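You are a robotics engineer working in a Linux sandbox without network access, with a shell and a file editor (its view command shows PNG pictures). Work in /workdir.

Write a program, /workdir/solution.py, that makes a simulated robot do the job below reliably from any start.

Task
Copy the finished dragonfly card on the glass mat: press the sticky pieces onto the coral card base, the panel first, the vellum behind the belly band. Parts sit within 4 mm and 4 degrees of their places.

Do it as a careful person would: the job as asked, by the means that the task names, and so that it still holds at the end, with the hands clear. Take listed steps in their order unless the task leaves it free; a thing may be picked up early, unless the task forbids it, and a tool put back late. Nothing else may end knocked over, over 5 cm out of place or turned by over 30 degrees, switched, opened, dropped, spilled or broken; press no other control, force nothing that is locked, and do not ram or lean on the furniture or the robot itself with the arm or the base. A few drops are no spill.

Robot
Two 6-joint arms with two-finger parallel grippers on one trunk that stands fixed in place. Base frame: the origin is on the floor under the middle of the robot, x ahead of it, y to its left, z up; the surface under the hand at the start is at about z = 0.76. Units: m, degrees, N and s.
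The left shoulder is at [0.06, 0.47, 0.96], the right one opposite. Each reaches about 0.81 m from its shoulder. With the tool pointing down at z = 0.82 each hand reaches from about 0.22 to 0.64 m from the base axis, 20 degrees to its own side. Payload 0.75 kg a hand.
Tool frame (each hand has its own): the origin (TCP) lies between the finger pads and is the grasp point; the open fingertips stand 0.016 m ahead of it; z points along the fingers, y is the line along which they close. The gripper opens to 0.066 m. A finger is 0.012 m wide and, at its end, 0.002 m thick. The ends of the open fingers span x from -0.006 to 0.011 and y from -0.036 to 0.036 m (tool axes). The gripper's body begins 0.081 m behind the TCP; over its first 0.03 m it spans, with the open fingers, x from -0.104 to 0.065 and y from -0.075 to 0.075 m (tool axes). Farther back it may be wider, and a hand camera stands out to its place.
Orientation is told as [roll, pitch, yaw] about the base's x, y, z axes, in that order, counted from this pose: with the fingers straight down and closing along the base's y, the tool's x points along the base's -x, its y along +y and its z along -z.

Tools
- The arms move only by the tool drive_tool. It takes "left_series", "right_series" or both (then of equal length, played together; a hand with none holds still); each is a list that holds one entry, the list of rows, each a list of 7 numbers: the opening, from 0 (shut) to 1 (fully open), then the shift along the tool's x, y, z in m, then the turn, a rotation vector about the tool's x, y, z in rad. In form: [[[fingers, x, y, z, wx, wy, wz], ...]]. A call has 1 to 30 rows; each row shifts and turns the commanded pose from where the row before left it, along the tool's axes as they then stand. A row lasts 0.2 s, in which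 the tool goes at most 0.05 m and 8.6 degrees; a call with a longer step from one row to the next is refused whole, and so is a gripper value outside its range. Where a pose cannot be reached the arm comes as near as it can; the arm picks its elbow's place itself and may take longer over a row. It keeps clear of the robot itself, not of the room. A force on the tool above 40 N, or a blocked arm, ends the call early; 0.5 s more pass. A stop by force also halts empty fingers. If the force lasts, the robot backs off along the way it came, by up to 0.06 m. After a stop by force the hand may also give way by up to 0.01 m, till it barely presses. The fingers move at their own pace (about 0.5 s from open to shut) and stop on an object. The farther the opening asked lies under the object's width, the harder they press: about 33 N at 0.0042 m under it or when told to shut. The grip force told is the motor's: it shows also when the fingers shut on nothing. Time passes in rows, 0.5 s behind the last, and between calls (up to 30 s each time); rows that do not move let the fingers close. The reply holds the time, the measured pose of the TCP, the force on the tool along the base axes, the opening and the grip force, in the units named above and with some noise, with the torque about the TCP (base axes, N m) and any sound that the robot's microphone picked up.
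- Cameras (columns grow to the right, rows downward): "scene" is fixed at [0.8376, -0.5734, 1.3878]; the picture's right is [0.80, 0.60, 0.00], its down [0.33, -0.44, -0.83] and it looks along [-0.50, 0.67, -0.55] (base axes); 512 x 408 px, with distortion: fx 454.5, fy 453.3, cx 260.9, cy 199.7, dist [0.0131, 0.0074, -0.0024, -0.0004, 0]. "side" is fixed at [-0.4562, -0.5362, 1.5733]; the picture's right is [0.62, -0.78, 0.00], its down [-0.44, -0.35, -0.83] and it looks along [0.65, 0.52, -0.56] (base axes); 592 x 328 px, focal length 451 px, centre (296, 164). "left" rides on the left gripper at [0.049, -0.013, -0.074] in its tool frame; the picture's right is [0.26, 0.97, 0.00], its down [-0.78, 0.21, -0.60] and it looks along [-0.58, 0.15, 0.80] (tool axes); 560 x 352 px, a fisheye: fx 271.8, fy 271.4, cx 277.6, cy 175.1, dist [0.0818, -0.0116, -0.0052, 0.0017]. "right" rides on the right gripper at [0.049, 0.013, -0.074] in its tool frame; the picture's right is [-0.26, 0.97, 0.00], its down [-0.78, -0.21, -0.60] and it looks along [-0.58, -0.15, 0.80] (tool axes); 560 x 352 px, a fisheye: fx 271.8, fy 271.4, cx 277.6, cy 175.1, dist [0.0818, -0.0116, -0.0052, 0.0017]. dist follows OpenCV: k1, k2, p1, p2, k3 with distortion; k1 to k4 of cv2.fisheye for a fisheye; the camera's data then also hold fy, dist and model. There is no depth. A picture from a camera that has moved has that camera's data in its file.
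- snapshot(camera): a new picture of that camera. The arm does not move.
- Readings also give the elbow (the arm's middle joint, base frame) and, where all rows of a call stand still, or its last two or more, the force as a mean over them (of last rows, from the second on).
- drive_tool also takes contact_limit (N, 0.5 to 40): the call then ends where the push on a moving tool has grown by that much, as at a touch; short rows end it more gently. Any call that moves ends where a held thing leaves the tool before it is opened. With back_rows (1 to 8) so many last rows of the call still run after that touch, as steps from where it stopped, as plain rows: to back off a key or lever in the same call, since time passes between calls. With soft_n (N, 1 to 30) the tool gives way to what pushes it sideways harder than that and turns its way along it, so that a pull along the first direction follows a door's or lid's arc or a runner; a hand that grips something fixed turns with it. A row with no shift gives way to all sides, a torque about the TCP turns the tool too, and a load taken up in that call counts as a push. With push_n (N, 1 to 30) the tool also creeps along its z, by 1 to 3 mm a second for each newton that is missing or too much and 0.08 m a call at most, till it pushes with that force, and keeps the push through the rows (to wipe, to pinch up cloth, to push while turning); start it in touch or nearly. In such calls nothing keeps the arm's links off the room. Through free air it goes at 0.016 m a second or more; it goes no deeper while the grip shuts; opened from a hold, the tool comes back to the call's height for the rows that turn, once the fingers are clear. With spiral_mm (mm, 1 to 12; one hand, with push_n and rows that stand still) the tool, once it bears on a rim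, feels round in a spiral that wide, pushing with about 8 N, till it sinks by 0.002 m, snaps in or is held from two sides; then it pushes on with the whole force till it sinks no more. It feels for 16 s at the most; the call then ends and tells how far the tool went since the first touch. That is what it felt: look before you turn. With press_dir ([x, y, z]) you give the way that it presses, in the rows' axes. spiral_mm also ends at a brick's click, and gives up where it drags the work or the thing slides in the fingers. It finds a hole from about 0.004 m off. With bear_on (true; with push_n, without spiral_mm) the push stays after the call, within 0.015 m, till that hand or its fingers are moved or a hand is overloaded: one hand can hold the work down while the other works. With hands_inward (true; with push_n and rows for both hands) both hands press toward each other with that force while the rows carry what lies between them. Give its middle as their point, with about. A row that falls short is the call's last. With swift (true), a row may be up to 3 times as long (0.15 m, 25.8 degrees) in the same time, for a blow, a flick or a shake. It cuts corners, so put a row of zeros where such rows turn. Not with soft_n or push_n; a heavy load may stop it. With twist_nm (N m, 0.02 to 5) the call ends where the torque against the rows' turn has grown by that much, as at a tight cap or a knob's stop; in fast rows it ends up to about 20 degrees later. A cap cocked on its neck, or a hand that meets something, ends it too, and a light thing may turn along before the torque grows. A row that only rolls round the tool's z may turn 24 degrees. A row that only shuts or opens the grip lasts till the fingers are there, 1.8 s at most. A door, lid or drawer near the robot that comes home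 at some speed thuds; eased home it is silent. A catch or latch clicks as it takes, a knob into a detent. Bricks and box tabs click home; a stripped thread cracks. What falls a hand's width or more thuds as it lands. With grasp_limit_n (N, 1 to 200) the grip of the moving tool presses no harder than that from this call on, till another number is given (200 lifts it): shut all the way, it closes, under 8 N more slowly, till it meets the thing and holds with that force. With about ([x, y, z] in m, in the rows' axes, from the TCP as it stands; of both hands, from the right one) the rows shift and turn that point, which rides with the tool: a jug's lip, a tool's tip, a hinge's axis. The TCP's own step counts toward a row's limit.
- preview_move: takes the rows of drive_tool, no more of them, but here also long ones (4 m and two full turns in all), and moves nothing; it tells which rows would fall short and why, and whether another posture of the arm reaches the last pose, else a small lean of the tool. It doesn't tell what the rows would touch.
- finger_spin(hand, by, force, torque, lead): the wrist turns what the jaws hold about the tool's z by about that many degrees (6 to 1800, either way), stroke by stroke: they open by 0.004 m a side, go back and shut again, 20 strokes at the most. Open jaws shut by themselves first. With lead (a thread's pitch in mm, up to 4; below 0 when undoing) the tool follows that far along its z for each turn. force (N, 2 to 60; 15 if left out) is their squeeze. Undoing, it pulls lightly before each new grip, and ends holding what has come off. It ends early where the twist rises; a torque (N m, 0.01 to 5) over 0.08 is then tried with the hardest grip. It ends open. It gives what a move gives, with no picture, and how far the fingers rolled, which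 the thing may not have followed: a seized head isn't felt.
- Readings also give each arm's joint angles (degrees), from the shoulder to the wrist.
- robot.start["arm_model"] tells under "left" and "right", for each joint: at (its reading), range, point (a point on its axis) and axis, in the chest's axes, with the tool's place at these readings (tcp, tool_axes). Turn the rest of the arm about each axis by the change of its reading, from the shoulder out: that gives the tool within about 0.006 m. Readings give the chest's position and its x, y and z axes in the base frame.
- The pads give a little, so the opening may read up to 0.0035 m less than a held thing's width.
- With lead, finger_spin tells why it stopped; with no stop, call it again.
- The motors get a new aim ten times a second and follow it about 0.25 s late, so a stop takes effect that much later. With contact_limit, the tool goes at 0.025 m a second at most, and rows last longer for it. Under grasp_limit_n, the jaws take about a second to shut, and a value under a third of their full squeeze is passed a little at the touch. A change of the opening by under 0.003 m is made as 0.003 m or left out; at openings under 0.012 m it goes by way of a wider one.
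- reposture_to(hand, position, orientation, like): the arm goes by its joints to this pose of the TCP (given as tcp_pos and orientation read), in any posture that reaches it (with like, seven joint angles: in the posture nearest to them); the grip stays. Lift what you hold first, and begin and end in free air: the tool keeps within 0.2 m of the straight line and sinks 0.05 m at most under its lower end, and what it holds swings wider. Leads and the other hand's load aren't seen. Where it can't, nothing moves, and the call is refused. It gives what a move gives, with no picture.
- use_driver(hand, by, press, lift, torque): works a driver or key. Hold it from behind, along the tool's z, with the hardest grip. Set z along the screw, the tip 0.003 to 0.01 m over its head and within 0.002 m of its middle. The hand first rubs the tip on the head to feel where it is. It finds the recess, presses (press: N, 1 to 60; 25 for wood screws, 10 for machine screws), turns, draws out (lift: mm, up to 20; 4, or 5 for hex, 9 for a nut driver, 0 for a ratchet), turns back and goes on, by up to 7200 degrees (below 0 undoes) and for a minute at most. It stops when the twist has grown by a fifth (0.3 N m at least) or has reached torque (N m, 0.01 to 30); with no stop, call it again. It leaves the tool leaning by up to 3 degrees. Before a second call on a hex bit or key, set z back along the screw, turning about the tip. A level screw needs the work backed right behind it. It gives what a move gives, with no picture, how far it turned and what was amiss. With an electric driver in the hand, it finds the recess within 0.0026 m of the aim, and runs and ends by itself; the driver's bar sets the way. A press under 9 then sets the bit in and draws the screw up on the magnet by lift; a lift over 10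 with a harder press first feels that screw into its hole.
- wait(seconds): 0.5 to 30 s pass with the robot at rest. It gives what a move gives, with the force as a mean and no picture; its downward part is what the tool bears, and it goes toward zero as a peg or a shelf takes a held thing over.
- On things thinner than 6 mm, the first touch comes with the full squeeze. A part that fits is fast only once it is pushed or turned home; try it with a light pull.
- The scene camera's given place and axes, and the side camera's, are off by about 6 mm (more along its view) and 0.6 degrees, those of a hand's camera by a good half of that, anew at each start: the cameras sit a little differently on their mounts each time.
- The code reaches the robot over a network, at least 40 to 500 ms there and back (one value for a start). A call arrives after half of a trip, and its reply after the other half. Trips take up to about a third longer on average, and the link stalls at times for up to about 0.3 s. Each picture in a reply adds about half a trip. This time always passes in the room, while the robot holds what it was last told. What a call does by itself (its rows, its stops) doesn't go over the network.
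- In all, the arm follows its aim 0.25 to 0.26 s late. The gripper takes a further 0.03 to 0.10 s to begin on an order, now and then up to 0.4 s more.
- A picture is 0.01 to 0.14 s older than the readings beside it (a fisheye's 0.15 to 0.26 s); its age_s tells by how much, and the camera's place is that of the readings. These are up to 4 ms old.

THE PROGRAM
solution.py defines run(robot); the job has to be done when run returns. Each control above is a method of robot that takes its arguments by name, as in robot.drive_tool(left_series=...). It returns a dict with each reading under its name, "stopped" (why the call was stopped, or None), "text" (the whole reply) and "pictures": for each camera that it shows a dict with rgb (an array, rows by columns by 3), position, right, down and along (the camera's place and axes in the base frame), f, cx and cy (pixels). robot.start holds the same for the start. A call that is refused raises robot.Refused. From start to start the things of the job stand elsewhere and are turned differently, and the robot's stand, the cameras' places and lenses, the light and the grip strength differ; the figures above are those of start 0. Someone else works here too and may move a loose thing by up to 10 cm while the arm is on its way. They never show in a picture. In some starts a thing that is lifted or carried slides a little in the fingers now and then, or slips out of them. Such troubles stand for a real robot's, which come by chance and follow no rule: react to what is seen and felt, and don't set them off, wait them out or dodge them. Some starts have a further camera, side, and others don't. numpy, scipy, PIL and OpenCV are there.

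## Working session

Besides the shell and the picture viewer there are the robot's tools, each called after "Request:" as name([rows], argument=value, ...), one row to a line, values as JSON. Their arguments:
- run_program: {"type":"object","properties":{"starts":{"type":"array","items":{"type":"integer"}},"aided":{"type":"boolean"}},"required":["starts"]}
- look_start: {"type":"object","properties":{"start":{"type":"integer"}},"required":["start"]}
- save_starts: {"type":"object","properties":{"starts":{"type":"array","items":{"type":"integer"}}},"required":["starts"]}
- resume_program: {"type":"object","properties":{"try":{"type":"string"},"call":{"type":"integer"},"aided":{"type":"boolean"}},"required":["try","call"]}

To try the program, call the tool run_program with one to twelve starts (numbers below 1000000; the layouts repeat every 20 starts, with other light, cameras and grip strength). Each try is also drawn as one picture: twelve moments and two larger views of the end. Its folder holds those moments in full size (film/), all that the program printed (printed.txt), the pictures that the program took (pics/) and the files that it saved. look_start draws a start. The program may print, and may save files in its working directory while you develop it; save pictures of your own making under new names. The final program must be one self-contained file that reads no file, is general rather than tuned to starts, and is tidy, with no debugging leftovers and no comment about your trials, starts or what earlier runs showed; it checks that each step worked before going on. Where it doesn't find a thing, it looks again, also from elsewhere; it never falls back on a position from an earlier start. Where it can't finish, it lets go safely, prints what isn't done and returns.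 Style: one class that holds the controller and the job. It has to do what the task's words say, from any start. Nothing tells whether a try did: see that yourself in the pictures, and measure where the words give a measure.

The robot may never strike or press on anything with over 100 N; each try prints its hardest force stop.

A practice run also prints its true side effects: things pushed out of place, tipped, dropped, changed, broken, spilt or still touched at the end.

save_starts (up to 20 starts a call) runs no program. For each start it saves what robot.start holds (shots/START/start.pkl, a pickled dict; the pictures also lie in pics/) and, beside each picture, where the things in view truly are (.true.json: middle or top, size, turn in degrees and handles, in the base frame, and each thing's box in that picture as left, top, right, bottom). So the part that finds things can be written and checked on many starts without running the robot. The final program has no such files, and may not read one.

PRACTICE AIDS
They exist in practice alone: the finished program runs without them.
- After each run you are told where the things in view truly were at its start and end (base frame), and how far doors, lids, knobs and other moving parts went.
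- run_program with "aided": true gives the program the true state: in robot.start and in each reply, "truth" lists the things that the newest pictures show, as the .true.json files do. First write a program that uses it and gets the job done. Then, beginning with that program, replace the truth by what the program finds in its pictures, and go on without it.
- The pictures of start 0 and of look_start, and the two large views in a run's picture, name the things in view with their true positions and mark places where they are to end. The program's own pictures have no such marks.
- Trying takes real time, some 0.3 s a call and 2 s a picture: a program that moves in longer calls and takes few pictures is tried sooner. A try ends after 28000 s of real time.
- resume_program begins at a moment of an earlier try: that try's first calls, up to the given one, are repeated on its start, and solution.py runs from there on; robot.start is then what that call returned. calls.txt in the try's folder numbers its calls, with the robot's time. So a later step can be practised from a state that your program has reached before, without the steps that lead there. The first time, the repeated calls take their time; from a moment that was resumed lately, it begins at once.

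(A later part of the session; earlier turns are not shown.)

Request:
run_program(starts=[124,125,126,127,128,129,130,131,132,133,134,135])

```text
start 124: the program ran to its end; ended at 951 s after 473 calls; force stops 0; side effects: none; picture: runs/064_start124/film.png
truly, at the start (base frame, m): embossed coral panel middle [0.421, 0.171, 0.799], turned -90.0 degrees; vellum strip middle [0.335, -0.246, 0.782], turned -92.0 degrees; pearled belly band middle [0.39, -0.248, 0.783], turned -92.0 degrees; sentiment label middle [0.443, -0.304, 0.783], turned -92.0 degrees; die-cut butterfly middle [0.357, -0.345, 0.784], turned -92.0 degrees; small dragonfly middle [0.492, -0.303, 0.784], turned -92.0 degrees; large dragonfly middle [0.467, -0.198, 0.784], turned -92.0 degrees; coral card base middle [0.435, 0.0, 0.777], turned -90.0 degrees; card platform middle [0.435, 0.0, 0.769], turned -90.0 degrees; panel board middle [0.421, 0.171, 0.779], turned -90.0 degrees; topper board middle [0.41, -0.248, 0.771], turned -92.0 degrees; yellow blending tool middle [0.61, -0.355, 0.796], turned -90.0 degrees; wooden stamp middle [0.585, -0.455, 0.772], turned -82.0 degrees; pink blending tool middle [0.68, -0.355, 0.796], turned -90.0 degrees; wooden stamp middle [0.65, -0.44, 0.772], turned -96.0 degrees; coral dye pad lid middle [0.667, -0.253, 0.778], turned -66.0 degrees
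truly, at the end (base frame, m): embossed coral panel middle [0.434, -0.002, 0.779], turned -89.0 degrees; vellum strip middle [0.39, -0.004, 0.78], turned -90.0 degrees; pearled belly band middle [0.39, -0.002, 0.781], turned -89.0 degrees; sentiment label middle [0.483, -0.037, 0.781], turned -90.0 degrees; die-cut butterfly middle [0.49, 0.029, 0.782], turned -89.0 degrees; small dragonfly middle [0.445, -0.034, 0.782], turned -90.0 degrees; large dragonfly middle [0.406, 0.026, 0.783], turned -90.0 degrees; topper board middle [0.412, -0.247, 0.771], turned -92.0 degrees; panel board middle [0.421, 0.172, 0.779], turned -90.0 degrees; coral card base middle [0.434, -0.002, 0.777], turned -90.0 degrees; card platform middle [0.435, -0.002, 0.769], turned -90.0 degrees; yellow blending tool middle [0.61, -0.355, 0.796], turned -90.0 degrees; pink dye pad lid middle [0.651, -0.215, 0.778], turned -66.0 degrees; pink dye ink pad middle [0.651, -0.215, 0.773], turned -66.0 degrees; coral dye pad lid middle [0.667, -0.253, 0.778], turned -66.0 degrees; coral dye ink pad middle [0.667, -0.253, 0.773], turned -66.0 degrees
truly, parts that move: orange card flap turns from 0 (shut) to 178 (open) degrees: -0 at the start, -0 to -0 on the way, -0 at the end; peach card blank front turns from 0 (shut) to 178 (open) degrees: 2.4 at the start, 2.4 to 2.4 on the way, 2.4 at the end; leaf folder flap turns from 0 (shut) to 178 (open) degrees: -0 at the start, -0 to -0 on the way, -0 at the end; flower folder flap turns from 0 (shut) to 178 (open) degrees: -0 at the start, -0 to -0 on the way, -0 at the end; dragonfly greeting card front turns from 0 (shut) to 178 (open) degrees: -0 at the start, -0 to -0 on the way, -0 at the end
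471 The card is finished.
474 calls 950.5 s

start 125: the program ran to its end; ended at 1025 s after 455 calls; force stops 0; side effects: none; picture: runs/064_start125/film.png
truly, at the start (base frame, m): embossed coral panel middle [0.362, 0.301, 0.799], turned -93.0 degrees; vellum strip middle [0.291, -0.137, 0.782], turned -91.0 degrees; pearled belly band middle [0.346, -0.138, 0.783], turned -91.0 degrees; sentiment label middle [0.4, -0.195, 0.783], turned -91.0 degrees; die-cut butterfly middle [0.314, -0.236, 0.784], turned -91.0 degrees; small dragonfly middle [0.449, -0.193, 0.784], turned -91.0 degrees; large dragonfly middle [0.424, -0.089, 0.784], turned -91.0 degrees; topper board middle [0.366, -0.139, 0.771], turned -91.0 degrees; coral card base middle [0.385, 0.1, 0.777], turned -90.0 degrees; card platform middle [0.385, 0.1, 0.769], turned -90.0 degrees; panel board middle [0.362, 0.301, 0.779], turned -93.0 degrees; yellow blending tool middle [0.56, -0.255, 0.796], turned -90.0 degrees; pink dye pad lid middle [0.581, -0.122, 0.778], turned -66.0 degrees; pink dye ink pad middle [0.581, -0.122, 0.773], turned -66.0 degrees; coral dye pad lid middle [0.598, -0.159, 0.778], turned -66.0 degrees; coral dye ink pad middle [0.598, -0.159, 0.773], turned -66.0 degrees
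truly, at the end (base frame, m): embossed coral panel middle [0.384, 0.098, 0.779], turned -89.0 degrees; vellum strip middle [0.34, 0.098, 0.78], turned -90.0 degrees; pearled belly band middle [0.342, 0.098, 0.781], turned -90.0 degrees; sentiment label middle [0.433, 0.065, 0.781], turned -90.0 degrees; die-cut butterfly middle [0.441, 0.129, 0.782], turned -89.0 degrees; small dragonfly middle [0.396, 0.066, 0.782], turned -89.0 degrees; large dragonfly middle [0.355, 0.126, 0.783], turned -90.0 degrees; topper board middle [0.366, -0.138, 0.771], turned -92.0 degrees; panel board middle [0.362, 0.301, 0.779], turned -93.0 degrees; pink dye pad lid middle [0.581, -0.122, 0.778], turned -66.0 degrees; pink dye ink pad middle [0.581, -0.122, 0.773], turned -66.0 degrees; coral card base middle [0.384, 0.098, 0.777], turned -90.0 degrees; yellow blending tool middle [0.56, -0.255, 0.796], turned -90.0 degrees; card platform middle [0.385, 0.098, 0.769], turned -90.0 degrees; coral dye pad lid middle [0.598, -0.159, 0.778], turned -66.0 degrees; coral dye ink pad middle [0.598, -0.159, 0.773], turned -66.0 degrees
truly, parts that move: leaf folder flap turns from 0 (shut) to 178 (open) degrees: -0 at the start, -0 to -0 on the way, -0 at the end; flower folder flap turns from 0 (shut) to 178 (open) degrees: -0 at the start, -0 to -0 on the way, -0 at the end; orange card flap turns from 0 (shut) to 178 (open) degrees: -0 at the start, -0 to -0 on the way, -0 at the end; dragonfly greeting card front turns from 0 (shut) to 178 (open) degrees: -0 at the start, -0 to -0 on the way, -0 at the end; peach card blank front turns from 0 (shut) to 178 (open) degrees: 2.4 at the start, 2.4 to 2.4 on the way, 2.4 at the end
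453 The card is finished.
456 calls 1024.8 s

start 126: the program ran to its end; ended at 906 s after 461 calls; force stops 0; side effects: none; picture: runs/064_start126/film.png
truly, at the start (base frame, m): embossed coral panel middle [0.377, 0.312, 0.799], turned -90.0 degrees; vellum strip middle [0.284, -0.157, 0.782], turned -90.0 degrees; pearled belly band middle [0.339, -0.157, 0.783], turned -90.0 degrees; sentiment label middle [0.394, -0.212, 0.783], turned -90.0 degrees; die-cut butterfly middle [0.309, -0.255, 0.784], turned -90.0 degrees; small dragonfly middle [0.443, -0.209, 0.784], turned -90.0 degrees; large dragonfly middle [0.415, -0.105, 0.784], turned -90.0 degrees; coral card base middle [0.385, 0.1, 0.777], turned -90.0 degrees; card platform middle [0.385, 0.1, 0.769], turned -90.0 degrees; topper board middle [0.359, -0.157, 0.771], turned -90.0 degrees; panel board middle [0.377, 0.312, 0.779], turned -90.0 degrees; orange card flap middle [0.637, 0.015, 0.768], turned to -0.0 degrees (shut 0.0, open 178.0); pink dye pad lid middle [0.594, -0.117, 0.778], turned -65.0 degrees; pink dye ink pad middle [0.594, -0.117, 0.773], turned -65.0 degrees; yellow blending tool middle [0.56, -0.255, 0.796], turned -90.0 degrees; orange greeting card middle [0.679, 0.003, 0.767], turned -110.0 degrees
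truly, at the end (base frame, m): embossed coral panel middle [0.384, 0.098, 0.779], turned -91.0 degrees; vellum strip middle [0.34, 0.097, 0.78], turned -90.0 degrees; pearled belly band middle [0.34, 0.097, 0.781], turned -89.0 degrees; sentiment label middle [0.434, 0.063, 0.781], turned -91.0 degrees; die-cut butterfly middle [0.441, 0.128, 0.782], turned -90.0 degrees; small dragonfly middle [0.397, 0.067, 0.782], turned -89.0 degrees; large dragonfly middle [0.356, 0.126, 0.783], turned -89.0 degrees; panel board middle [0.378, 0.312, 0.779], turned -90.0 degrees; topper board middle [0.357, -0.154, 0.771], turned -90.0 degrees; coral card base middle [0.385, 0.098, 0.777], turned -90.0 degrees; pink dye pad lid middle [0.594, -0.117, 0.778], turned -65.0 degrees; card platform middle [0.385, 0.098, 0.769], turned -90.0 degrees; yellow blending tool middle [0.56, -0.255, 0.796], turned -90.0 degrees; pink dye ink pad middle [0.594, -0.117, 0.773], turned -65.0 degrees; coral dye pad lid middle [0.611, -0.154, 0.778], turned -65.0 degrees; coral dye ink pad middle [0.611, -0.154, 0.773], turned -65.0 degrees
truly, parts that move: orange card flap turns from 0 (shut) to 178 (open) degrees: -0 at the start, -0 to -0 on the way, -0 at the end; leaf folder flap turns from 0 (shut) to 178 (open) degrees: -0 at the start, -0 to -0 on the way, -0 at the end; flower folder flap turns from 0 (shut) to 178 (open) degrees: -0 at the start, -0 to -0 on the way, -0 at the end; peach card blank front turns from 0 (shut) to 178 (open) degrees: 2.4 at the start, 2.4 to 2.4 on the way, 2.4 at the end; dragonfly greeting card front turns from 0 (shut) to 178 (open) degrees: -0 at the start, -0 to -0 on the way, -0 at the end
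459 The card is finished.
462 calls 905.3 s

start 127: the program ran to its end; ended at 1042 s after 475 calls; force stops 0; side effects: none; picture: runs/064_start127/film.png
truly, at the start (base frame, m): embossed coral panel middle [0.41, 0.285, 0.799], turned -99.0 degrees; vellum strip middle [0.341, -0.209, 0.782], turned -89.0 degrees; pearled belly band middle [0.396, -0.208, 0.783], turned -89.0 degrees; sentiment label middle [0.452, -0.262, 0.783], turned -89.0 degrees; die-cut butterfly middle [0.368, -0.307, 0.784], turned -89.0 degrees; small dragonfly middle [0.501, -0.259, 0.784], turned -89.0 degrees; large dragonfly middle [0.471, -0.155, 0.784], turned -89.0 degrees; coral card base middle [0.435, 0.05, 0.777], turned -90.0 degrees; card platform middle [0.435, 0.05, 0.769], turned -90.0 degrees; topper board middle [0.416, -0.207, 0.771], turned -89.0 degrees; panel board middle [0.41, 0.285, 0.779], turned -99.0 degrees; yellow blending tool middle [0.61, -0.305, 0.796], turned -90.0 degrees; pink dye pad lid middle [0.636, -0.156, 0.778], turned -68.0 degrees; wooden stamp middle [0.585, -0.405, 0.772], turned -82.0 degrees; pink dye ink pad middle [0.636, -0.156, 0.773], turned -68.0 degrees; coral dye pad lid middle [0.652, -0.194, 0.778], turned -68.0 degrees
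truly, at the end (base frame, m): embossed coral panel middle [0.434, 0.049, 0.779], turned -90.0 degrees; vellum strip middle [0.392, 0.047, 0.78], turned -90.0 degrees; pearled belly band middle [0.391, 0.05, 0.781], turned -90.0 degrees; sentiment label middle [0.484, 0.014, 0.781], turned -90.0 degrees; die-cut butterfly middle [0.492, 0.078, 0.782], turned -90.0 degrees; small dragonfly middle [0.447, 0.016, 0.782], turned -90.0 degrees; large dragonfly middle [0.407, 0.077, 0.784], turned -90.0 degrees; panel board middle [0.41, 0.286, 0.779], turned -99.0 degrees; topper board middle [0.416, -0.207, 0.771], turned -90.0 degrees; coral card base middle [0.436, 0.048, 0.777], turned -90.0 degrees; card platform middle [0.435, 0.049, 0.769], turned -90.0 degrees; pink dye pad lid middle [0.636, -0.156, 0.778], turned -68.0 degrees; yellow blending tool middle [0.61, -0.305, 0.796], turned -90.0 degrees; pink dye ink pad middle [0.636, -0.156, 0.773], turned -68.0 degrees; coral dye pad lid middle [0.652, -0.194, 0.778], turned -68.0 degrees; coral dye ink pad middle [0.652, -0.194, 0.773], turned -68.0 degrees
truly, parts that move: orange card flap turns from 0 (shut) to 178 (open) degrees: -0 at the start, -0 to -0 on the way, -0 at the end; leaf folder flap turns from 0 (shut) to 178 (open) degrees: -0 at the start, -0 to -0 on the way, -0 at the end; peach card blank front turns from 0 (shut) to 178 (open) degrees: 2.4 at the start, 2.4 to 2.4 on the way, 2.4 at the end; flower folder flap turns from 0 (shut) to 178 (open) degrees: -0 at the start, -0 to -0 on the way, -0 at the end; dragonfly greeting card front turns from 0 (shut) to 178 (open) degrees: -0 at the start, -0 to -0 on the way, -0 at the end
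473 The card is finished.
476 calls 1041.4 s

start 128: the program ran to its end; ended at 908 s after 465 calls; force stops 0; side effects: none; picture: runs/064_start128/film.png
truly, at the start (base frame, m): embossed coral panel middle [0.388, 0.156, 0.799], turned -96.0 degrees; vellum strip middle [0.294, -0.305, 0.782], turned -81.0 degrees; pearled belly band middle [0.348, -0.296, 0.783], turned -81.0 degrees; sentiment label middle [0.412, -0.342, 0.783], turned -81.0 degrees; die-cut butterfly middle [0.335, -0.398, 0.784], turned -81.0 degrees; small dragonfly middle [0.46, -0.332, 0.784], turned -81.0 degrees; large dragonfly middle [0.415, -0.233, 0.784], turned -81.0 degrees; coral card base middle [0.385, -0.05, 0.777], turned -90.0 degrees; card platform middle [0.385, -0.05, 0.769], turned -90.0 degrees; panel board middle [0.388, 0.156, 0.779], turned -96.0 degrees; topper board middle [0.368, -0.293, 0.771], turned -81.0 degrees; yellow blending tool middle [0.56, -0.405, 0.796], turned -90.0 degrees; wooden stamp middle [0.535, -0.505, 0.772], turned -82.0 degrees; wooden stamp middle [0.6, -0.49, 0.772], turned -96.0 degrees; pink blending tool middle [0.63, -0.405, 0.796], turned -90.0 degrees; coral dye pad lid middle [0.613, -0.308, 0.778], turned -66.0 degrees
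truly, at the end (base frame, m): embossed coral panel middle [0.384, -0.052, 0.779], turned -90.0 degrees; vellum strip middle [0.34, -0.054, 0.78], turned -90.0 degrees; pearled belly band middle [0.341, -0.052, 0.781], turned -90.0 degrees; sentiment label middle [0.434, -0.086, 0.781], turned -90.0 degrees; die-cut butterfly middle [0.442, -0.021, 0.782], turned -89.0 degrees; small dragonfly middle [0.397, -0.086, 0.782], turned -90.0 degrees; large dragonfly middle [0.356, -0.025, 0.783], turned -90.0 degrees; topper board middle [0.367, -0.292, 0.771], turned -81.0 degrees; panel board middle [0.387, 0.156, 0.779], turned -96.0 degrees; coral card base middle [0.385, -0.052, 0.777], turned -90.0 degrees; pink dye pad lid middle [0.596, -0.271, 0.778], turned -66.0 degrees; card platform middle [0.385, -0.051, 0.769], turned -90.0 degrees; yellow blending tool middle [0.56, -0.405, 0.796], turned -90.0 degrees; pink dye ink pad middle [0.596, -0.271, 0.773], turned -66.0 degrees; coral dye pad lid middle [0.613, -0.308, 0.778], turned -66.0 degrees; coral dye ink pad middle [0.613, -0.308, 0.773], turned -66.0 degrees
truly, parts that move: peach card blank front turns from 0 (shut) to 178 (open) degrees: 2.4 at the start, 2.4 to 2.4 on the way, 2.4 at the end; leaf folder flap turns from 0 (shut) to 178 (open) degrees: -0 at the start, -0 to -0 on the way, -0 at the end; orange card flap turns from 0 (shut) to 178 (open) degrees: -0 at the start, -0 to -0 on the way, -0 at the end; flower folder flap turns from 0 (shut) to 178 (open) degrees: -0 at the start, -0 to -0 on the way, -0 at the end; dragonfly greeting card front turns from 0 (shut) to 178 (open) degrees: -0 at the start, -0 to -0 on the way, -0 at the end
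270 Working on the large dragonfly: stopped in row 11 (right hand): the held thing left the tool; the commanded pose is now the measured one.
463 The card is finished.
466 calls 907.5 s

start 129: the program ran to its end; ended at 873 s after 456 calls; force stops 0; side effects: none; picture: runs/064_start129/film.png
truly, at the start (base frame, m): embossed coral panel middle [0.378, 0.287, 0.799], turned -90.0 degrees; vellum strip middle [0.29, -0.133, 0.782], turned -88.0 degrees; pearled belly band middle [0.345, -0.131, 0.783], turned -88.0 degrees; sentiment label middle [0.403, -0.183, 0.783], turned -88.0 degrees; die-cut butterfly middle [0.32, -0.23, 0.784], turned -88.0 degrees; small dragonfly middle [0.451, -0.179, 0.784], turned -88.0 degrees; large dragonfly middle [0.419, -0.076, 0.784], turned -88.0 degrees; coral card base middle [0.385, 0.1, 0.777], turned -90.0 degrees; card platform middle [0.385, 0.1, 0.769], turned -90.0 degrees; topper board middle [0.365, -0.13, 0.771], turned -88.0 degrees; panel board middle [0.378, 0.287, 0.779], turned -90.0 degrees; yellow blending tool middle [0.56, -0.255, 0.796], turned -90.0 degrees; pink dye pad lid middle [0.589, -0.107, 0.778], turned -66.0 degrees; pink dye ink pad middle [0.589, -0.107, 0.773], turned -66.0 degrees; coral dye pad lid middle [0.606, -0.144, 0.778], turned -66.0 degrees; coral dye ink pad middle [0.606, -0.144, 0.773], turned -66.0 degrees
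truly, at the end (base frame, m): embossed coral panel middle [0.384, 0.097, 0.78], turned -90.0 degrees; vellum strip middle [0.339, 0.097, 0.781], turned -89.0 degrees; pearled belly band middle [0.34, 0.098, 0.782], turned -90.0 degrees; sentiment label middle [0.432, 0.062, 0.783], turned -89.0 degrees; die-cut butterfly middle [0.439, 0.129, 0.78], turned -88.0 degrees; small dragonfly middle [0.396, 0.066, 0.784], turned -89.0 degrees; large dragonfly middle [0.356, 0.126, 0.784], turned -90.0 degrees; topper board middle [0.365, -0.13, 0.771], turned -88.0 degrees; panel board middle [0.378, 0.287, 0.779], turned -90.0 degrees; coral card base middle [0.385, 0.098, 0.777], turned -90.0 degrees; pink dye pad lid middle [0.589, -0.107, 0.778], turned -66.0 degrees; card platform middle [0.385, 0.098, 0.769], turned -90.0 degrees; pink dye ink pad middle [0.589, -0.107, 0.773], turned -66.0 degrees; yellow blending tool middle [0.56, -0.255, 0.796], turned -90.0 degrees; coral dye pad lid middle [0.606, -0.144, 0.778], turned -66.0 degrees; coral dye ink pad middle [0.606, -0.144, 0.773], turned -66.0 degrees
truly, parts that move: leaf folder flap turns from 0 (shut) to 178 (open) degrees: -0 at the start, -0 to -0 on the way, -0 at the end; flower folder flap turns from 0 (shut) to 178 (open) degrees: -0 at the start, -0 to -0 on the way, -0 at the end; orange card flap turns from 0 (shut) to 178 (open) degrees: -0 at the start, -0 to -0 on the way, -0 at the end; peach card blank front turns from 0 (shut) to 178 (open) degrees: 2.4 at the start, 2.4 to 2.4 on the way, 2.4 at the end; dragonfly greeting card front turns from 0 (shut) to 178 (open) degrees: -0 at the start, -0 to -0 on the way, -0 at the end
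454 The card is finished.
457 calls 873.1 s

start 130: the program ran to its end; ended at 951 s after 453 calls; force stops 0; side effects: none; picture: runs/064_start130/film.png
truly, at the start (base frame, m): embossed coral panel middle [0.377, 0.118, 0.799], turned -88.0 degrees; vellum strip middle [0.283, -0.368, 0.782], turned -91.0 degrees; pearled belly band middle [0.338, -0.369, 0.783], turned -91.0 degrees; sentiment label middle [0.391, -0.425, 0.783], turned -91.0 degrees; die-cut butterfly middle [0.306, -0.467, 0.784], turned -91.0 degrees; small dragonfly middle [0.44, -0.424, 0.784], turned -91.0 degrees; large dragonfly middle [0.415, -0.319, 0.784], turned -91.0 degrees; coral card base middle [0.385, -0.1, 0.777], turned -90.0 degrees; card platform middle [0.385, -0.1, 0.769], turned -90.0 degrees; panel board middle [0.377, 0.118, 0.779], turned -88.0 degrees; topper board middle [0.358, -0.37, 0.771], turned -91.0 degrees; yellow blending tool middle [0.56, -0.455, 0.796], turned -90.0 degrees; wooden stamp middle [0.535, -0.555, 0.772], turned -82.0 degrees; pink dye pad lid middle [0.594, -0.319, 0.778], turned -65.0 degrees; pink dye ink pad middle [0.594, -0.319, 0.773], turned -65.0 degrees; orange card flap middle [0.637, -0.186, 0.768], turned to -0.0 degrees (shut 0.0, open 178.0)
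truly, at the end (base frame, m): embossed coral panel middle [0.384, -0.101, 0.779], turned -90.0 degrees; vellum strip middle [0.341, -0.102, 0.78], turned -90.0 degrees; pearled belly band middle [0.342, -0.102, 0.781], turned -90.0 degrees; sentiment label middle [0.434, -0.136, 0.781], turned -91.0 degrees; die-cut butterfly middle [0.443, -0.071, 0.782], turned -89.0 degrees; small dragonfly middle [0.396, -0.133, 0.782], turned -89.0 degrees; large dragonfly middle [0.357, -0.074, 0.783], turned -90.0 degrees; panel board middle [0.377, 0.118, 0.779], turned -88.0 degrees; topper board middle [0.359, -0.37, 0.771], turned -91.0 degrees; pink dye pad lid middle [0.594, -0.319, 0.778], turned -65.0 degrees; coral card base middle [0.385, -0.102, 0.777], turned -90.0 degrees; yellow blending tool middle [0.56, -0.455, 0.796], turned -90.0 degrees; pink dye ink pad middle [0.594, -0.319, 0.773], turned -65.0 degrees; card platform middle [0.385, -0.101, 0.769], turned -90.0 degrees; coral dye pad lid middle [0.611, -0.356, 0.778], turned -65.0 degrees; coral dye ink pad middle [0.611, -0.356, 0.773], turned -65.0 degrees
truly, parts that move: orange card flap turns from 0 (shut) to 178 (open) degrees: -0 at the start, -0 to -0 on the way, -0 at the end; peach card blank front turns from 0 (shut) to 178 (open) degrees: 2.4 at the start, 2.4 to 2.4 on the way, 2.4 at the end; leaf folder flap turns from 0 (shut) to 178 (open) degrees: -0 at the start, -0 to -0 on the way, -0 at the end; dragonfly greeting card front turns from 0 (shut) to 178 (open) degrees: -0 at the start, -0 to -0 on the way, -0 at the end; flower folder flap turns from 0 (shut) to 178 (open) degrees: -0 at the start, -0 to -0 on the way, -0 at the end
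451 The card is finished.
454 calls 950.8 s

start 131: the program ran to its end; ended at 1034 s after 450 calls; force stops 0; side effects: none; picture: runs/064_start131/film.png
truly, at the start (base frame, m): embossed coral panel middle [0.368, 0.226, 0.799], turned -93.0 degrees; vellum strip middle [0.311, -0.207, 0.782], turned -84.0 degrees; pearled belly band middle [0.366, -0.201, 0.783], turned -84.0 degrees; sentiment label middle [0.426, -0.25, 0.783], turned -84.0 degrees; die-cut butterfly middle [0.346, -0.302, 0.784], turned -84.0 degrees; small dragonfly middle [0.475, -0.243, 0.784], turned -84.0 degrees; large dragonfly middle [0.437, -0.142, 0.784], turned -84.0 degrees; coral card base middle [0.385, 0.05, 0.777], turned -90.0 degrees; card platform middle [0.385, 0.05, 0.769], turned -90.0 degrees; panel board middle [0.368, 0.226, 0.779], turned -93.0 degrees; topper board middle [0.386, -0.199, 0.771], turned -84.0 degrees; yellow blending tool middle [0.56, -0.305, 0.796], turned -90.0 degrees; pink dye pad lid middle [0.595, -0.153, 0.778], turned -67.0 degrees; orange card flap middle [0.642, -0.022, 0.768], turned to -0.0 degrees (shut 0.0, open 178.0); wooden stamp middle [0.535, -0.405, 0.772], turned -82.0 degrees; coral dye pad lid middle [0.612, -0.191, 0.778], turned -67.0 degrees
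truly, at the end (base frame, m): embossed coral panel middle [0.385, 0.049, 0.779], turned -89.0 degrees; vellum strip middle [0.341, 0.047, 0.78], turned -90.0 degrees; pearled belly band middle [0.344, 0.049, 0.781], turned -90.0 degrees; sentiment label middle [0.435, 0.013, 0.781], turned -90.0 degrees; die-cut butterfly middle [0.443, 0.08, 0.782], turned -90.0 degrees; small dragonfly middle [0.396, 0.015, 0.782], turned -90.0 degrees; large dragonfly middle [0.356, 0.078, 0.784], turned -89.0 degrees; topper board middle [0.385, -0.199, 0.771], turned -85.0 degrees; panel board middle [0.368, 0.226, 0.779], turned -93.0 degrees; coral card base middle [0.386, 0.048, 0.777], turned -90.0 degrees; pink dye pad lid middle [0.595, -0.153, 0.778], turned -67.0 degrees; card platform middle [0.385, 0.049, 0.769], turned -90.0 degrees; yellow blending tool middle [0.56, -0.305, 0.796], turned -90.0 degrees; pink dye ink pad middle [0.595, -0.153, 0.773], turned -67.0 degrees; coral dye pad lid middle [0.612, -0.191, 0.778], turned -67.0 degrees; coral dye ink pad middle [0.612, -0.191, 0.773], turned -67.0 degrees
truly, parts that move: orange card flap turns from 0 (shut) to 178 (open) degrees: -0 at the start, -0 to -0 on the way, -0 at the end; leaf folder flap turns from 0 (shut) to 178 (open) degrees: -0 at the start, -0 to -0 on the way, -0 at the end; peach card blank front turns from 0 (shut) to 178 (open) degrees: 2.4 at the start, 2.4 to 2.4 on the way, 2.4 at the end; flower folder flap turns from 0 (shut) to 178 (open) degrees: -0 at the start, -0 to -0 on the way, -0 at the end; dragonfly greeting card front turns from 0 (shut) to 178 (open) degrees: -0 at the start, -0 to -0 on the way, -0 at the end
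448 The card is finished.
451 calls 1033.9 s

start 132: the program ran to its end; ended at 981 s after 476 calls; force stops 0; side effects: none; picture: runs/064_start132/film.png
truly, at the start (base frame, m): embossed coral panel middle [0.36, 0.224, 0.799], turned -90.0 degrees; vellum strip middle [0.293, -0.24, 0.782], turned -82.0 degrees; pearled belly band middle [0.347, -0.232, 0.783], turned -82.0 degrees; sentiment label middle [0.41, -0.279, 0.783], turned -82.0 degrees; die-cut butterfly middle [0.332, -0.334, 0.784], turned -82.0 degrees; small dragonfly middle [0.458, -0.27, 0.784], turned -82.0 degrees; large dragonfly middle [0.415, -0.171, 0.784], turned -82.0 degrees; coral card base middle [0.385, 0.0, 0.777], turned -90.0 degrees; card platform middle [0.385, 0.0, 0.769], turned -90.0 degrees; yellow blending tool middle [0.56, -0.355, 0.796], turned -90.0 degrees; panel board middle [0.36, 0.224, 0.779], turned -90.0 degrees; wooden stamp middle [0.535, -0.455, 0.772], turned -82.0 degrees; topper board middle [0.367, -0.23, 0.771], turned -82.0 degrees; wooden stamp middle [0.6, -0.44, 0.772], turned -96.0 degrees; pink blending tool middle [0.63, -0.355, 0.796], turned -90.0 degrees; coral dye pad lid middle [0.612, -0.238, 0.778], turned -65.0 degrees
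truly, at the end (base frame, m): embossed coral panel middle [0.384, -0.002, 0.779], turned -89.0 degrees; vellum strip middle [0.34, 0.0, 0.78], turned -89.0 degrees; pearled belly band middle [0.342, -0.002, 0.781], turned -90.0 degrees; sentiment label middle [0.434, -0.036, 0.781], turned -89.0 degrees; die-cut butterfly middle [0.442, 0.028, 0.782], turned -90.0 degrees; small dragonfly middle [0.396, -0.035, 0.782], turned -90.0 degrees; large dragonfly middle [0.356, 0.027, 0.783], turned -90.0 degrees; panel board middle [0.36, 0.224, 0.779], turned -90.0 degrees; topper board middle [0.368, -0.229, 0.771], turned -82.0 degrees; pink dye pad lid middle [0.594, -0.201, 0.778], turned -65.0 degrees; coral card base middle [0.385, -0.002, 0.777], turned -90.0 degrees; yellow blending tool middle [0.56, -0.355, 0.796], turned -90.0 degrees; pink dye ink pad middle [0.594, -0.201, 0.773], turned -65.0 degrees; card platform middle [0.384, -0.002, 0.769], turned -90.0 degrees; coral dye pad lid middle [0.612, -0.238, 0.778], turned -65.0 degrees; coral dye ink pad middle [0.612, -0.238, 0.773], turned -65.0 degrees
truly, parts that move: leaf folder flap turns from 0 (shut) to 178 (open) degrees: -0 at the start, -0 to -0 on the way, -0 at the end; orange card flap turns from 0 (shut) to 178 (open) degrees: -0 at the start, -0 to -0 on the way, -0 at the end; peach card blank front turns from 0 (shut) to 178 (open) degrees: 2.4 at the start, 2.4 to 2.4 on the way, 2.4 at the end; dragonfly greeting card front turns from 0 (shut) to 178 (open) degrees: -0 at the start, -0 to -0 on the way, -0 at the end
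474 The card is finished.
477 calls 981.0 s

start 133: the program ran to its end; ended at 1015 s after 456 calls; force stops 0; side effects: none; picture: runs/064_start133/film.png
truly, at the start (base frame, m): embossed coral panel middle [0.369, 0.197, 0.799], turned -90.0 degrees; vellum strip middle [0.284, -0.247, 0.782], turned -94.0 degrees; pearled belly band middle [0.339, -0.25, 0.783], turned -94.0 degrees; sentiment label middle [0.391, -0.308, 0.783], turned -94.0 degrees; die-cut butterfly middle [0.303, -0.346, 0.784], turned -94.0 degrees; small dragonfly middle [0.44, -0.309, 0.784], turned -94.0 degrees; large dragonfly middle [0.418, -0.203, 0.784], turned -94.0 degrees; coral card base middle [0.385, 0.0, 0.777], turned -90.0 degrees; card platform middle [0.385, 0.0, 0.769], turned -90.0 degrees; panel board middle [0.369, 0.197, 0.779], turned -90.0 degrees; topper board middle [0.359, -0.251, 0.771], turned -94.0 degrees; yellow blending tool middle [0.56, -0.355, 0.796], turned -90.0 degrees; wooden stamp middle [0.535, -0.455, 0.772], turned -82.0 degrees; coral dye pad lid middle [0.606, -0.244, 0.778], turned -66.0 degrees; pink dye pad lid middle [0.589, -0.207, 0.778], turned -66.0 degrees; pink blending tool middle [0.63, -0.355, 0.796], turned -90.0 degrees
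truly, at the end (base frame, m): embossed coral panel middle [0.385, -0.001, 0.779], turned -91.0 degrees; vellum strip middle [0.34, -0.003, 0.78], turned -90.0 degrees; pearled belly band middle [0.34, 0.0, 0.781], turned -90.0 degrees; sentiment label middle [0.435, -0.036, 0.781], turned -90.0 degrees; die-cut butterfly middle [0.442, 0.029, 0.782], turned -90.0 degrees; small dragonfly middle [0.398, -0.034, 0.782], turned -90.0 degrees; large dragonfly middle [0.358, 0.027, 0.783], turned -90.0 degrees; topper board middle [0.36, -0.251, 0.771], turned -93.0 degrees; panel board middle [0.369, 0.197, 0.779], turned -90.0 degrees; coral card base middle [0.385, -0.002, 0.777], turned -90.0 degrees; pink dye pad lid middle [0.589, -0.207, 0.778], turned -66.0 degrees; card platform middle [0.385, -0.001, 0.769], turned -90.0 degrees; pink dye ink pad middle [0.589, -0.207, 0.773], turned -66.0 degrees; yellow blending tool middle [0.56, -0.355, 0.796], turned -90.0 degrees; coral dye pad lid middle [0.606, -0.244, 0.778], turned -66.0 degrees; coral dye ink pad middle [0.606, -0.244, 0.773], turned -66.0 degrees
truly, parts that move: orange card flap turns from 0 (shut) to 178 (open) degrees: -0 at the start, -0 to -0 on the way, -0 at the end; leaf folder flap turns from 0 (shut) to 178 (open) degrees: -0 at the start, -0 to -0 on the way, -0 at the end; peach card blank front turns from 0 (shut) to 178 (open) degrees: 2.4 at the start, 2.4 to 2.4 on the way, 2.4 at the end; flower folder flap turns from 0 (shut) to 178 (open) degrees: -0 at the start, -0 to -0 on the way, -0 at the end; dragonfly greeting card front turns from 0 (shut) to 178 (open) degrees: -0 at the start, -0 to -0 on the way, -0 at the end
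454 The card is finished.
457 calls 1015.0 s

start 134: the program ran to its end; ended at 954 s after 488 calls; force stops 0; side effects: none; picture: runs/064_start134/film.png
truly, at the start (base frame, m): embossed coral panel middle [0.382, 0.209, 0.799], turned -89.0 degrees; vellum strip middle [0.273, -0.213, 0.782], turned -91.0 degrees; pearled belly band middle [0.328, -0.214, 0.783], turned -91.0 degrees; sentiment label middle [0.382, -0.269, 0.783], turned -91.0 degrees; die-cut butterfly middle [0.297, -0.312, 0.784], turned -91.0 degrees; small dragonfly middle [0.431, -0.268, 0.784], turned -91.0 degrees; large dragonfly middle [0.405, -0.163, 0.784], turned -91.0 degrees; coral card base middle [0.385, 0.0, 0.777], turned -90.0 degrees; card platform middle [0.385, 0.0, 0.769], turned -90.0 degrees; topper board middle [0.348, -0.214, 0.771], turned -91.0 degrees; yellow blending tool middle [0.56, -0.355, 0.796], turned -90.0 degrees; panel board middle [0.382, 0.209, 0.779], turned -89.0 degrees; wooden stamp middle [0.535, -0.455, 0.772], turned -82.0 degrees; pink blending tool middle [0.63, -0.355, 0.796], turned -90.0 degrees; pink dye pad lid middle [0.599, -0.213, 0.778], turned -65.0 degrees; coral dye pad lid middle [0.617, -0.25, 0.778], turned -65.0 degrees
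truly, at the end (base frame, m): embossed coral panel middle [0.384, -0.001, 0.779], turned -90.0 degrees; vellum strip middle [0.341, -0.002, 0.78], turned -90.0 degrees; pearled belly band middle [0.341, -0.002, 0.781], turned -90.0 degrees; sentiment label middle [0.433, -0.037, 0.781], turned -89.0 degrees; die-cut butterfly middle [0.442, 0.029, 0.782], turned -90.0 degrees; small dragonfly middle [0.396, -0.033, 0.782], turned -90.0 degrees; large dragonfly middle [0.358, 0.026, 0.783], turned -91.0 degrees; topper board middle [0.349, -0.214, 0.771], turned -90.0 degrees; panel board middle [0.382, 0.209, 0.779], turned -89.0 degrees; coral card base middle [0.385, -0.002, 0.777], turned -90.0 degrees; card platform middle [0.385, -0.002, 0.769], turned -90.0 degrees; pink dye pad lid middle [0.599, -0.213, 0.778], turned -65.0 degrees; yellow blending tool middle [0.56, -0.355, 0.796], turned -90.0 degrees; pink dye ink pad middle [0.599, -0.213, 0.773], turned -65.0 degrees; coral dye pad lid middle [0.617, -0.25, 0.778], turned -65.0 degrees; pink blending tool middle [0.63, -0.355, 0.796], turned -90.0 degrees
truly, parts that move: peach card blank front turns from 0 (shut) to 178 (open) degrees: 2.4 at the start, 2.4 to 2.4 on the way, 2.4 at the end; leaf folder flap turns from 0 (shut) to 178 (open) degrees: -0 at the start, -0 to -0 on the way, -0 at the end; orange card flap turns from 0 (shut) to 178 (open) degrees: -0 at the start, -0 to -0 on the way, -0 at the end; flower folder flap turns from 0 (shut) to 178 (open) degrees: -0 at the start, -0 to -0 on the way, -0 at the end; dragonfly greeting card front turns from 0 (shut) to 178 (open) degrees: -0 at the start, -0 to -0 on the way, -0 at the end
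486 The card is finished.
489 calls 953.8 s

start 135: the program ran to its end; ended at 1180 s after 488 calls; force stops 0; side effects: none; picture: runs/064_start135/film.png
truly, at the start (base frame, m): embossed coral panel middle [0.368, 0.329, 0.799], turned -93.0 degrees; vellum strip middle [0.282, -0.134, 0.782], turned -90.0 degrees; pearled belly band middle [0.337, -0.134, 0.783], turned -90.0 degrees; sentiment label middle [0.392, -0.189, 0.783], turned -90.0 degrees; die-cut butterfly middle [0.307, -0.232, 0.784], turned -90.0 degrees; small dragonfly middle [0.441, -0.186, 0.784], turned -90.0 degrees; large dragonfly middle [0.413, -0.082, 0.784], turned -90.0 degrees; coral card base middle [0.385, 0.1, 0.777], turned -90.0 degrees; topper board middle [0.357, -0.134, 0.771], turned -90.0 degrees; card platform middle [0.385, 0.1, 0.769], turned -90.0 degrees; panel board middle [0.368, 0.329, 0.779], turned -93.0 degrees; pink dye pad lid middle [0.588, -0.115, 0.778], turned -65.0 degrees; yellow blending tool middle [0.56, -0.255, 0.796], turned -90.0 degrees; pink dye ink pad middle [0.588, -0.115, 0.773], turned -65.0 degrees; coral dye pad lid middle [0.605, -0.152, 0.778], turned -65.0 degrees; coral dye ink pad middle [0.605, -0.152, 0.773], turned -65.0 degrees
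truly, at the end (base frame, m): embossed coral panel middle [0.386, 0.097, 0.779], turned -89.0 degrees; vellum strip middle [0.341, 0.097, 0.78], turned -90.0 degrees; pearled belly band middle [0.34, 0.098, 0.781], turned -90.0 degrees; sentiment label middle [0.433, 0.062, 0.781], turned -89.0 degrees; die-cut butterfly middle [0.441, 0.128, 0.782], turned -89.0 degrees; small dragonfly middle [0.397, 0.067, 0.782], turned -89.0 degrees; large dragonfly middle [0.356, 0.126, 0.783], turned -90.0 degrees; panel board middle [0.368, 0.329, 0.779], turned -93.0 degrees; topper board middle [0.35, -0.135, 0.771], turned -90.0 degrees; coral card base middle [0.385, 0.098, 0.777], turned -90.0 degrees; pink dye pad lid middle [0.588, -0.115, 0.778], turned -65.0 degrees; card platform middle [0.385, 0.098, 0.769], turned -90.0 degrees; pink dye ink pad middle [0.588, -0.115, 0.773], turned -65.0 degrees; yellow blending tool middle [0.56, -0.255, 0.796], turned -90.0 degrees; coral dye pad lid middle [0.605, -0.152, 0.778], turned -65.0 degrees; coral dye ink pad middle [0.605, -0.152, 0.773], turned -65.0 degrees
truly, parts that move: orange card flap turns from 0 (shut) to 178 (open) degrees: -0 at the start, -0 to -0 on the way, -0 at the end; leaf folder flap turns from 0 (shut) to 178 (open) degrees: -0 at the start, -0 to -0 on the way, -0 at the end; flower folder flap turns from 0 (shut) to 178 (open) degrees: -0 at the start, -0 to -0 on the way, -0 at the end; peach card blank front turns from 0 (shut) to 178 (open) degrees: 2.4 at the start, 2.4 to 2.4 on the way, 2.4 at the end; dragonfly greeting card front turns from 0 (shut) to 178 (open) degrees: -0 at the start, -0 to -0 on the way, -0 at the end
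209 Working on the band: stopped in row 12 (right hand): the held thing left the tool; the commanded pose is now the measured one.
380 Working on the small dragonfly: stopped in row 12 (right hand): the held thing left the tool; the commanded pose is now the measured one.
486 The card is finished.
489 calls 1179.3 s
```

```bash
cd /workdir; ls runs | tail -30; ls runs/064_start129 | head -30; tail -60 runs/064_start129/notes.txt
```

```text
062_start37
062_start39
062_start41
062_start42
062_start43
062_start44
062_start45
062_start46
063_start33
063_start34
063_start35
063_start36
063_start37
063_start39
063_start41
063_start42
063_start43
063_start45
064_start124
064_start125
064_start126
064_start127
064_start128
064_start129
064_start130
064_start131
064_start132
064_start133
064_start134
064_start135
calls.txt
film
film.png
log.pkl
notes.txt
o004_card.jpg
o006_finge.jpg
o008_card.jpg
o010_panel.jpg
o012_finge.jpg
o014_panel.jpg
o016_card.jpg
o016_panel.jpg
o019_panel.jpg
o022_panel.jpg
o030_card.jpg
o033_card.jpg
o033_panel.jpg
o039_card.jpg
o039_panel.jpg
o047_card.jpg
o047_panel.jpg
o068_card.jpg
o068_panel.jpg
o099_card.jpg
o099_panel.jpg
o101_board.jpg
o103_vellu.jpg
o106_vellu.jpg
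o120_card.jpg
367   alight 8 [1.6 -2.1 -1.3 -0.5 0.1 -0.2] -0.0013196353019354623
367  in_place small dragonfly False [2.1 1.6 0.1 -0.1 -0.5 -0.2]
368 lay small dragonfly t=706
370   fit r card ok 1.00 [387.9 100.0 777.8 0.0 0.0 -89.6] d [-0.0 0.2 0.0 0.0 -0.0 -0.1] None
370   fit r small dragonfly ok 0.79 [399.2 68.0 805.5 -0.2 -0.1 -89.7] d [0.0 -0.0 -0.1 -0.0 0.0 -0.0] None
372   fit r card ok 1.00 [387.8 100.3 777.8 0.0 0.0 -89.5] d [-0.2 -0.2 -0.0 -0.0 0.0 0.1] None
372   fit r small dragonfly ok 0.82 [400.6 68.9 795.9 0.2 0.1 -89.7] d [-0.0 0.0 -0.1 0.0 0.0 -0.0] None
378   alight 6 [0.2 0.4 0.2 -0.0 -0.2 0.0] 0.00016945647558297416
378  in_place small dragonfly True [-0.4 0.2 1.5 0.2 -0.0 0.0]
379   grip r 30.5 -> 0.0302 0.1
380 find_topper small dragonfly t=723
383   grip r 66.0 -> 0.0661 0.0
384   fit r card ok 0.97 [387.6 100.1 777.8 0.0 0.0 -89.4] d [0.2 -0.1 -0.0 -0.0 0.0 0.1] None
384   fit r small dragonfly ok 1.00 [400.0 68.7 783.9 -0.0 -0.0 -89.3] d [0.1 -0.1 0.1 -0.0 -0.0 0.2] None
384  in_place small dragonfly True [-0.4 0.2 0.1 -0.1 -0.0 0.2]
384 press small dragonfly t=728
385   grip r 0.0 -> 0.0 6.4
392   alight 6 [-0.4 -0.4 -0.3 -0.1 0.2 -0.4] -0.00033304768408481955
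394   bear 8 [-0.0 -0.4 -0.6 -0.5 -0.9 0.7] z 6.1 [2.12, 6.13, 18.3]
399   grip r 66.0 -> 0.0661 0.1
400   fit r card ok 0.98 [387.6 100.0 777.8 0.0 0.0 -89.5] d [0.1 0.0 -0.0 -0.0 0.0 -0.0] None
400   fit r small dragonfly ok 1.00 [400.0 68.6 784.0 -0.1 -0.0 -89.4] d [0.1 -0.0 0.1 -0.0 -0.0 -0.1] None
400  in_place small dragonfly True [-0.4 0.2 0.2 -0.1 -0.0 0.1]
400 attach butterfly t=758
400 find_topper butterfly t=758
402   fit r butterfly ok 1.00 [326.3 -229.2 786.3 -0.0 0.0 -87.4] d [1.0 0.4 0.5 -0.0 0.0 -0.2] None
402  in_place butterfly False [359.4 -121.0 2.6 -0.0 -0.0 2.1]
402 pick butterfly t=763
403   grip r 34.5 -> 0.0351 0.1
405   fit r butterfly ok 0.99 [326.0 -229.1 786.5 -0.0 0.0 -87.4] d [-0.1 -0.3 0.2 -0.0 0.0 0.0] None
413   alight 8 [-1.7 0.4 0.2 0.2 0.1 0.7] 0.00019634068139406935
414   settle 1 [-1.2 -0.5 -0.9 -0.2 0.2 -0.2] 1.5
415   grip r 0.0 -> 0.0186 6.7
416   grip r 0.0 -> 0.0183 9.8
417 lay butterfly t=798
420   fit r card ok 1.00 [386.8 99.8 777.8 0.0 0.0 -89.5] d [0.2 -0.4 0.0 0.0 0.0 0.0] None
420   fit r butterfly ok 0.82 [456.4 125.2 810.4 -1.7 4.1 -91.1] d [-0.9 0.1 0.5 0.1 0.0 -0.6] None
422   fit r card ok 1.00 [386.8 99.2 777.8 0.0 0.0 -89.4] d [0.7 -0.0 -0.0 0.0 -0.0 0.0] None
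422   fit r butterfly ok 0.90 [446.7 128.5 796.5 -1.3 3.5 -88.6] d [-0.1 0.1 -0.3 -0.1 -0.1 0.8] None
430   alight 8 [-0.6 0.0 -0.1 0.0 -0.4 -0.0] -0.00013094660562651406
430  in_place butterfly True [-0.0 -0.6 4.2 -1.7 4.7 0.3]
431   grip r 26.5 -> 0.0264 0.1
432 find_topper butterfly t=828
435   grip r 66.0 -> 0.0661 0.1
436   fit r card ok 0.85 [387.1 99.5 777.8 0.0 0.0 -89.4] d [-0.4 0.3 -0.0 -0.0 0.0 0.1] None
436   fit r butterfly ok 1.00 [443.0 130.6 784.1 -0.0 0.1 -88.4] d [-0.2 0.0 0.3 -0.0 0.1 0.8] None
436  in_place butterfly True [-0.1 -0.8 0.3 -0.0 0.1 1.0]
436 press butterfly t=832
437   grip r 0.0 -> 0.0 0.0
445   alight 7 [-0.2 -1.8 -0.2 8.1 -7.7 0.2] -0.00024792222515857
447   bear 8 [-0.0 -1.7 -2.5 -1.2 -1.1 0.6] z 4.3 [-5.11, -3.73, 16.15]
451   grip r 66.0 -> 0.0661 0.1
452   fit r card ok 0.95 [387.2 99.4 777.8 0.0 0.0 -89.4] d [-0.2 0.2 -0.0 -0.0 -0.0 0.0] None
452   fit r butterfly ok 0.71 [441.6 130.4 784.1 -0.0 0.1 -87.1] d [0.2 -1.4 -0.0 0.0 -0.0 1.3] None
452  in_place butterfly True [0.3 -2.4 0.3 -0.0 0.0 2.3]
454   fit r card ok 0.99 [387.7 99.8 777.8 0.0 0.0 -89.4] d [-0.4 0.4 0.0 -0.0 -0.0 0.0] None
454   fit r panel ok 1.00 [387.4 98.8 781.6 0.4 0.1 -89.9] d [2.0 -1.4 1.1 0.4 0.2 0.4] None
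454  in_place panel True [1.2 -0.3 1.8 0.4 0.1 -0.3]
454 PRINT The card is finished.
454 park right t=866
```

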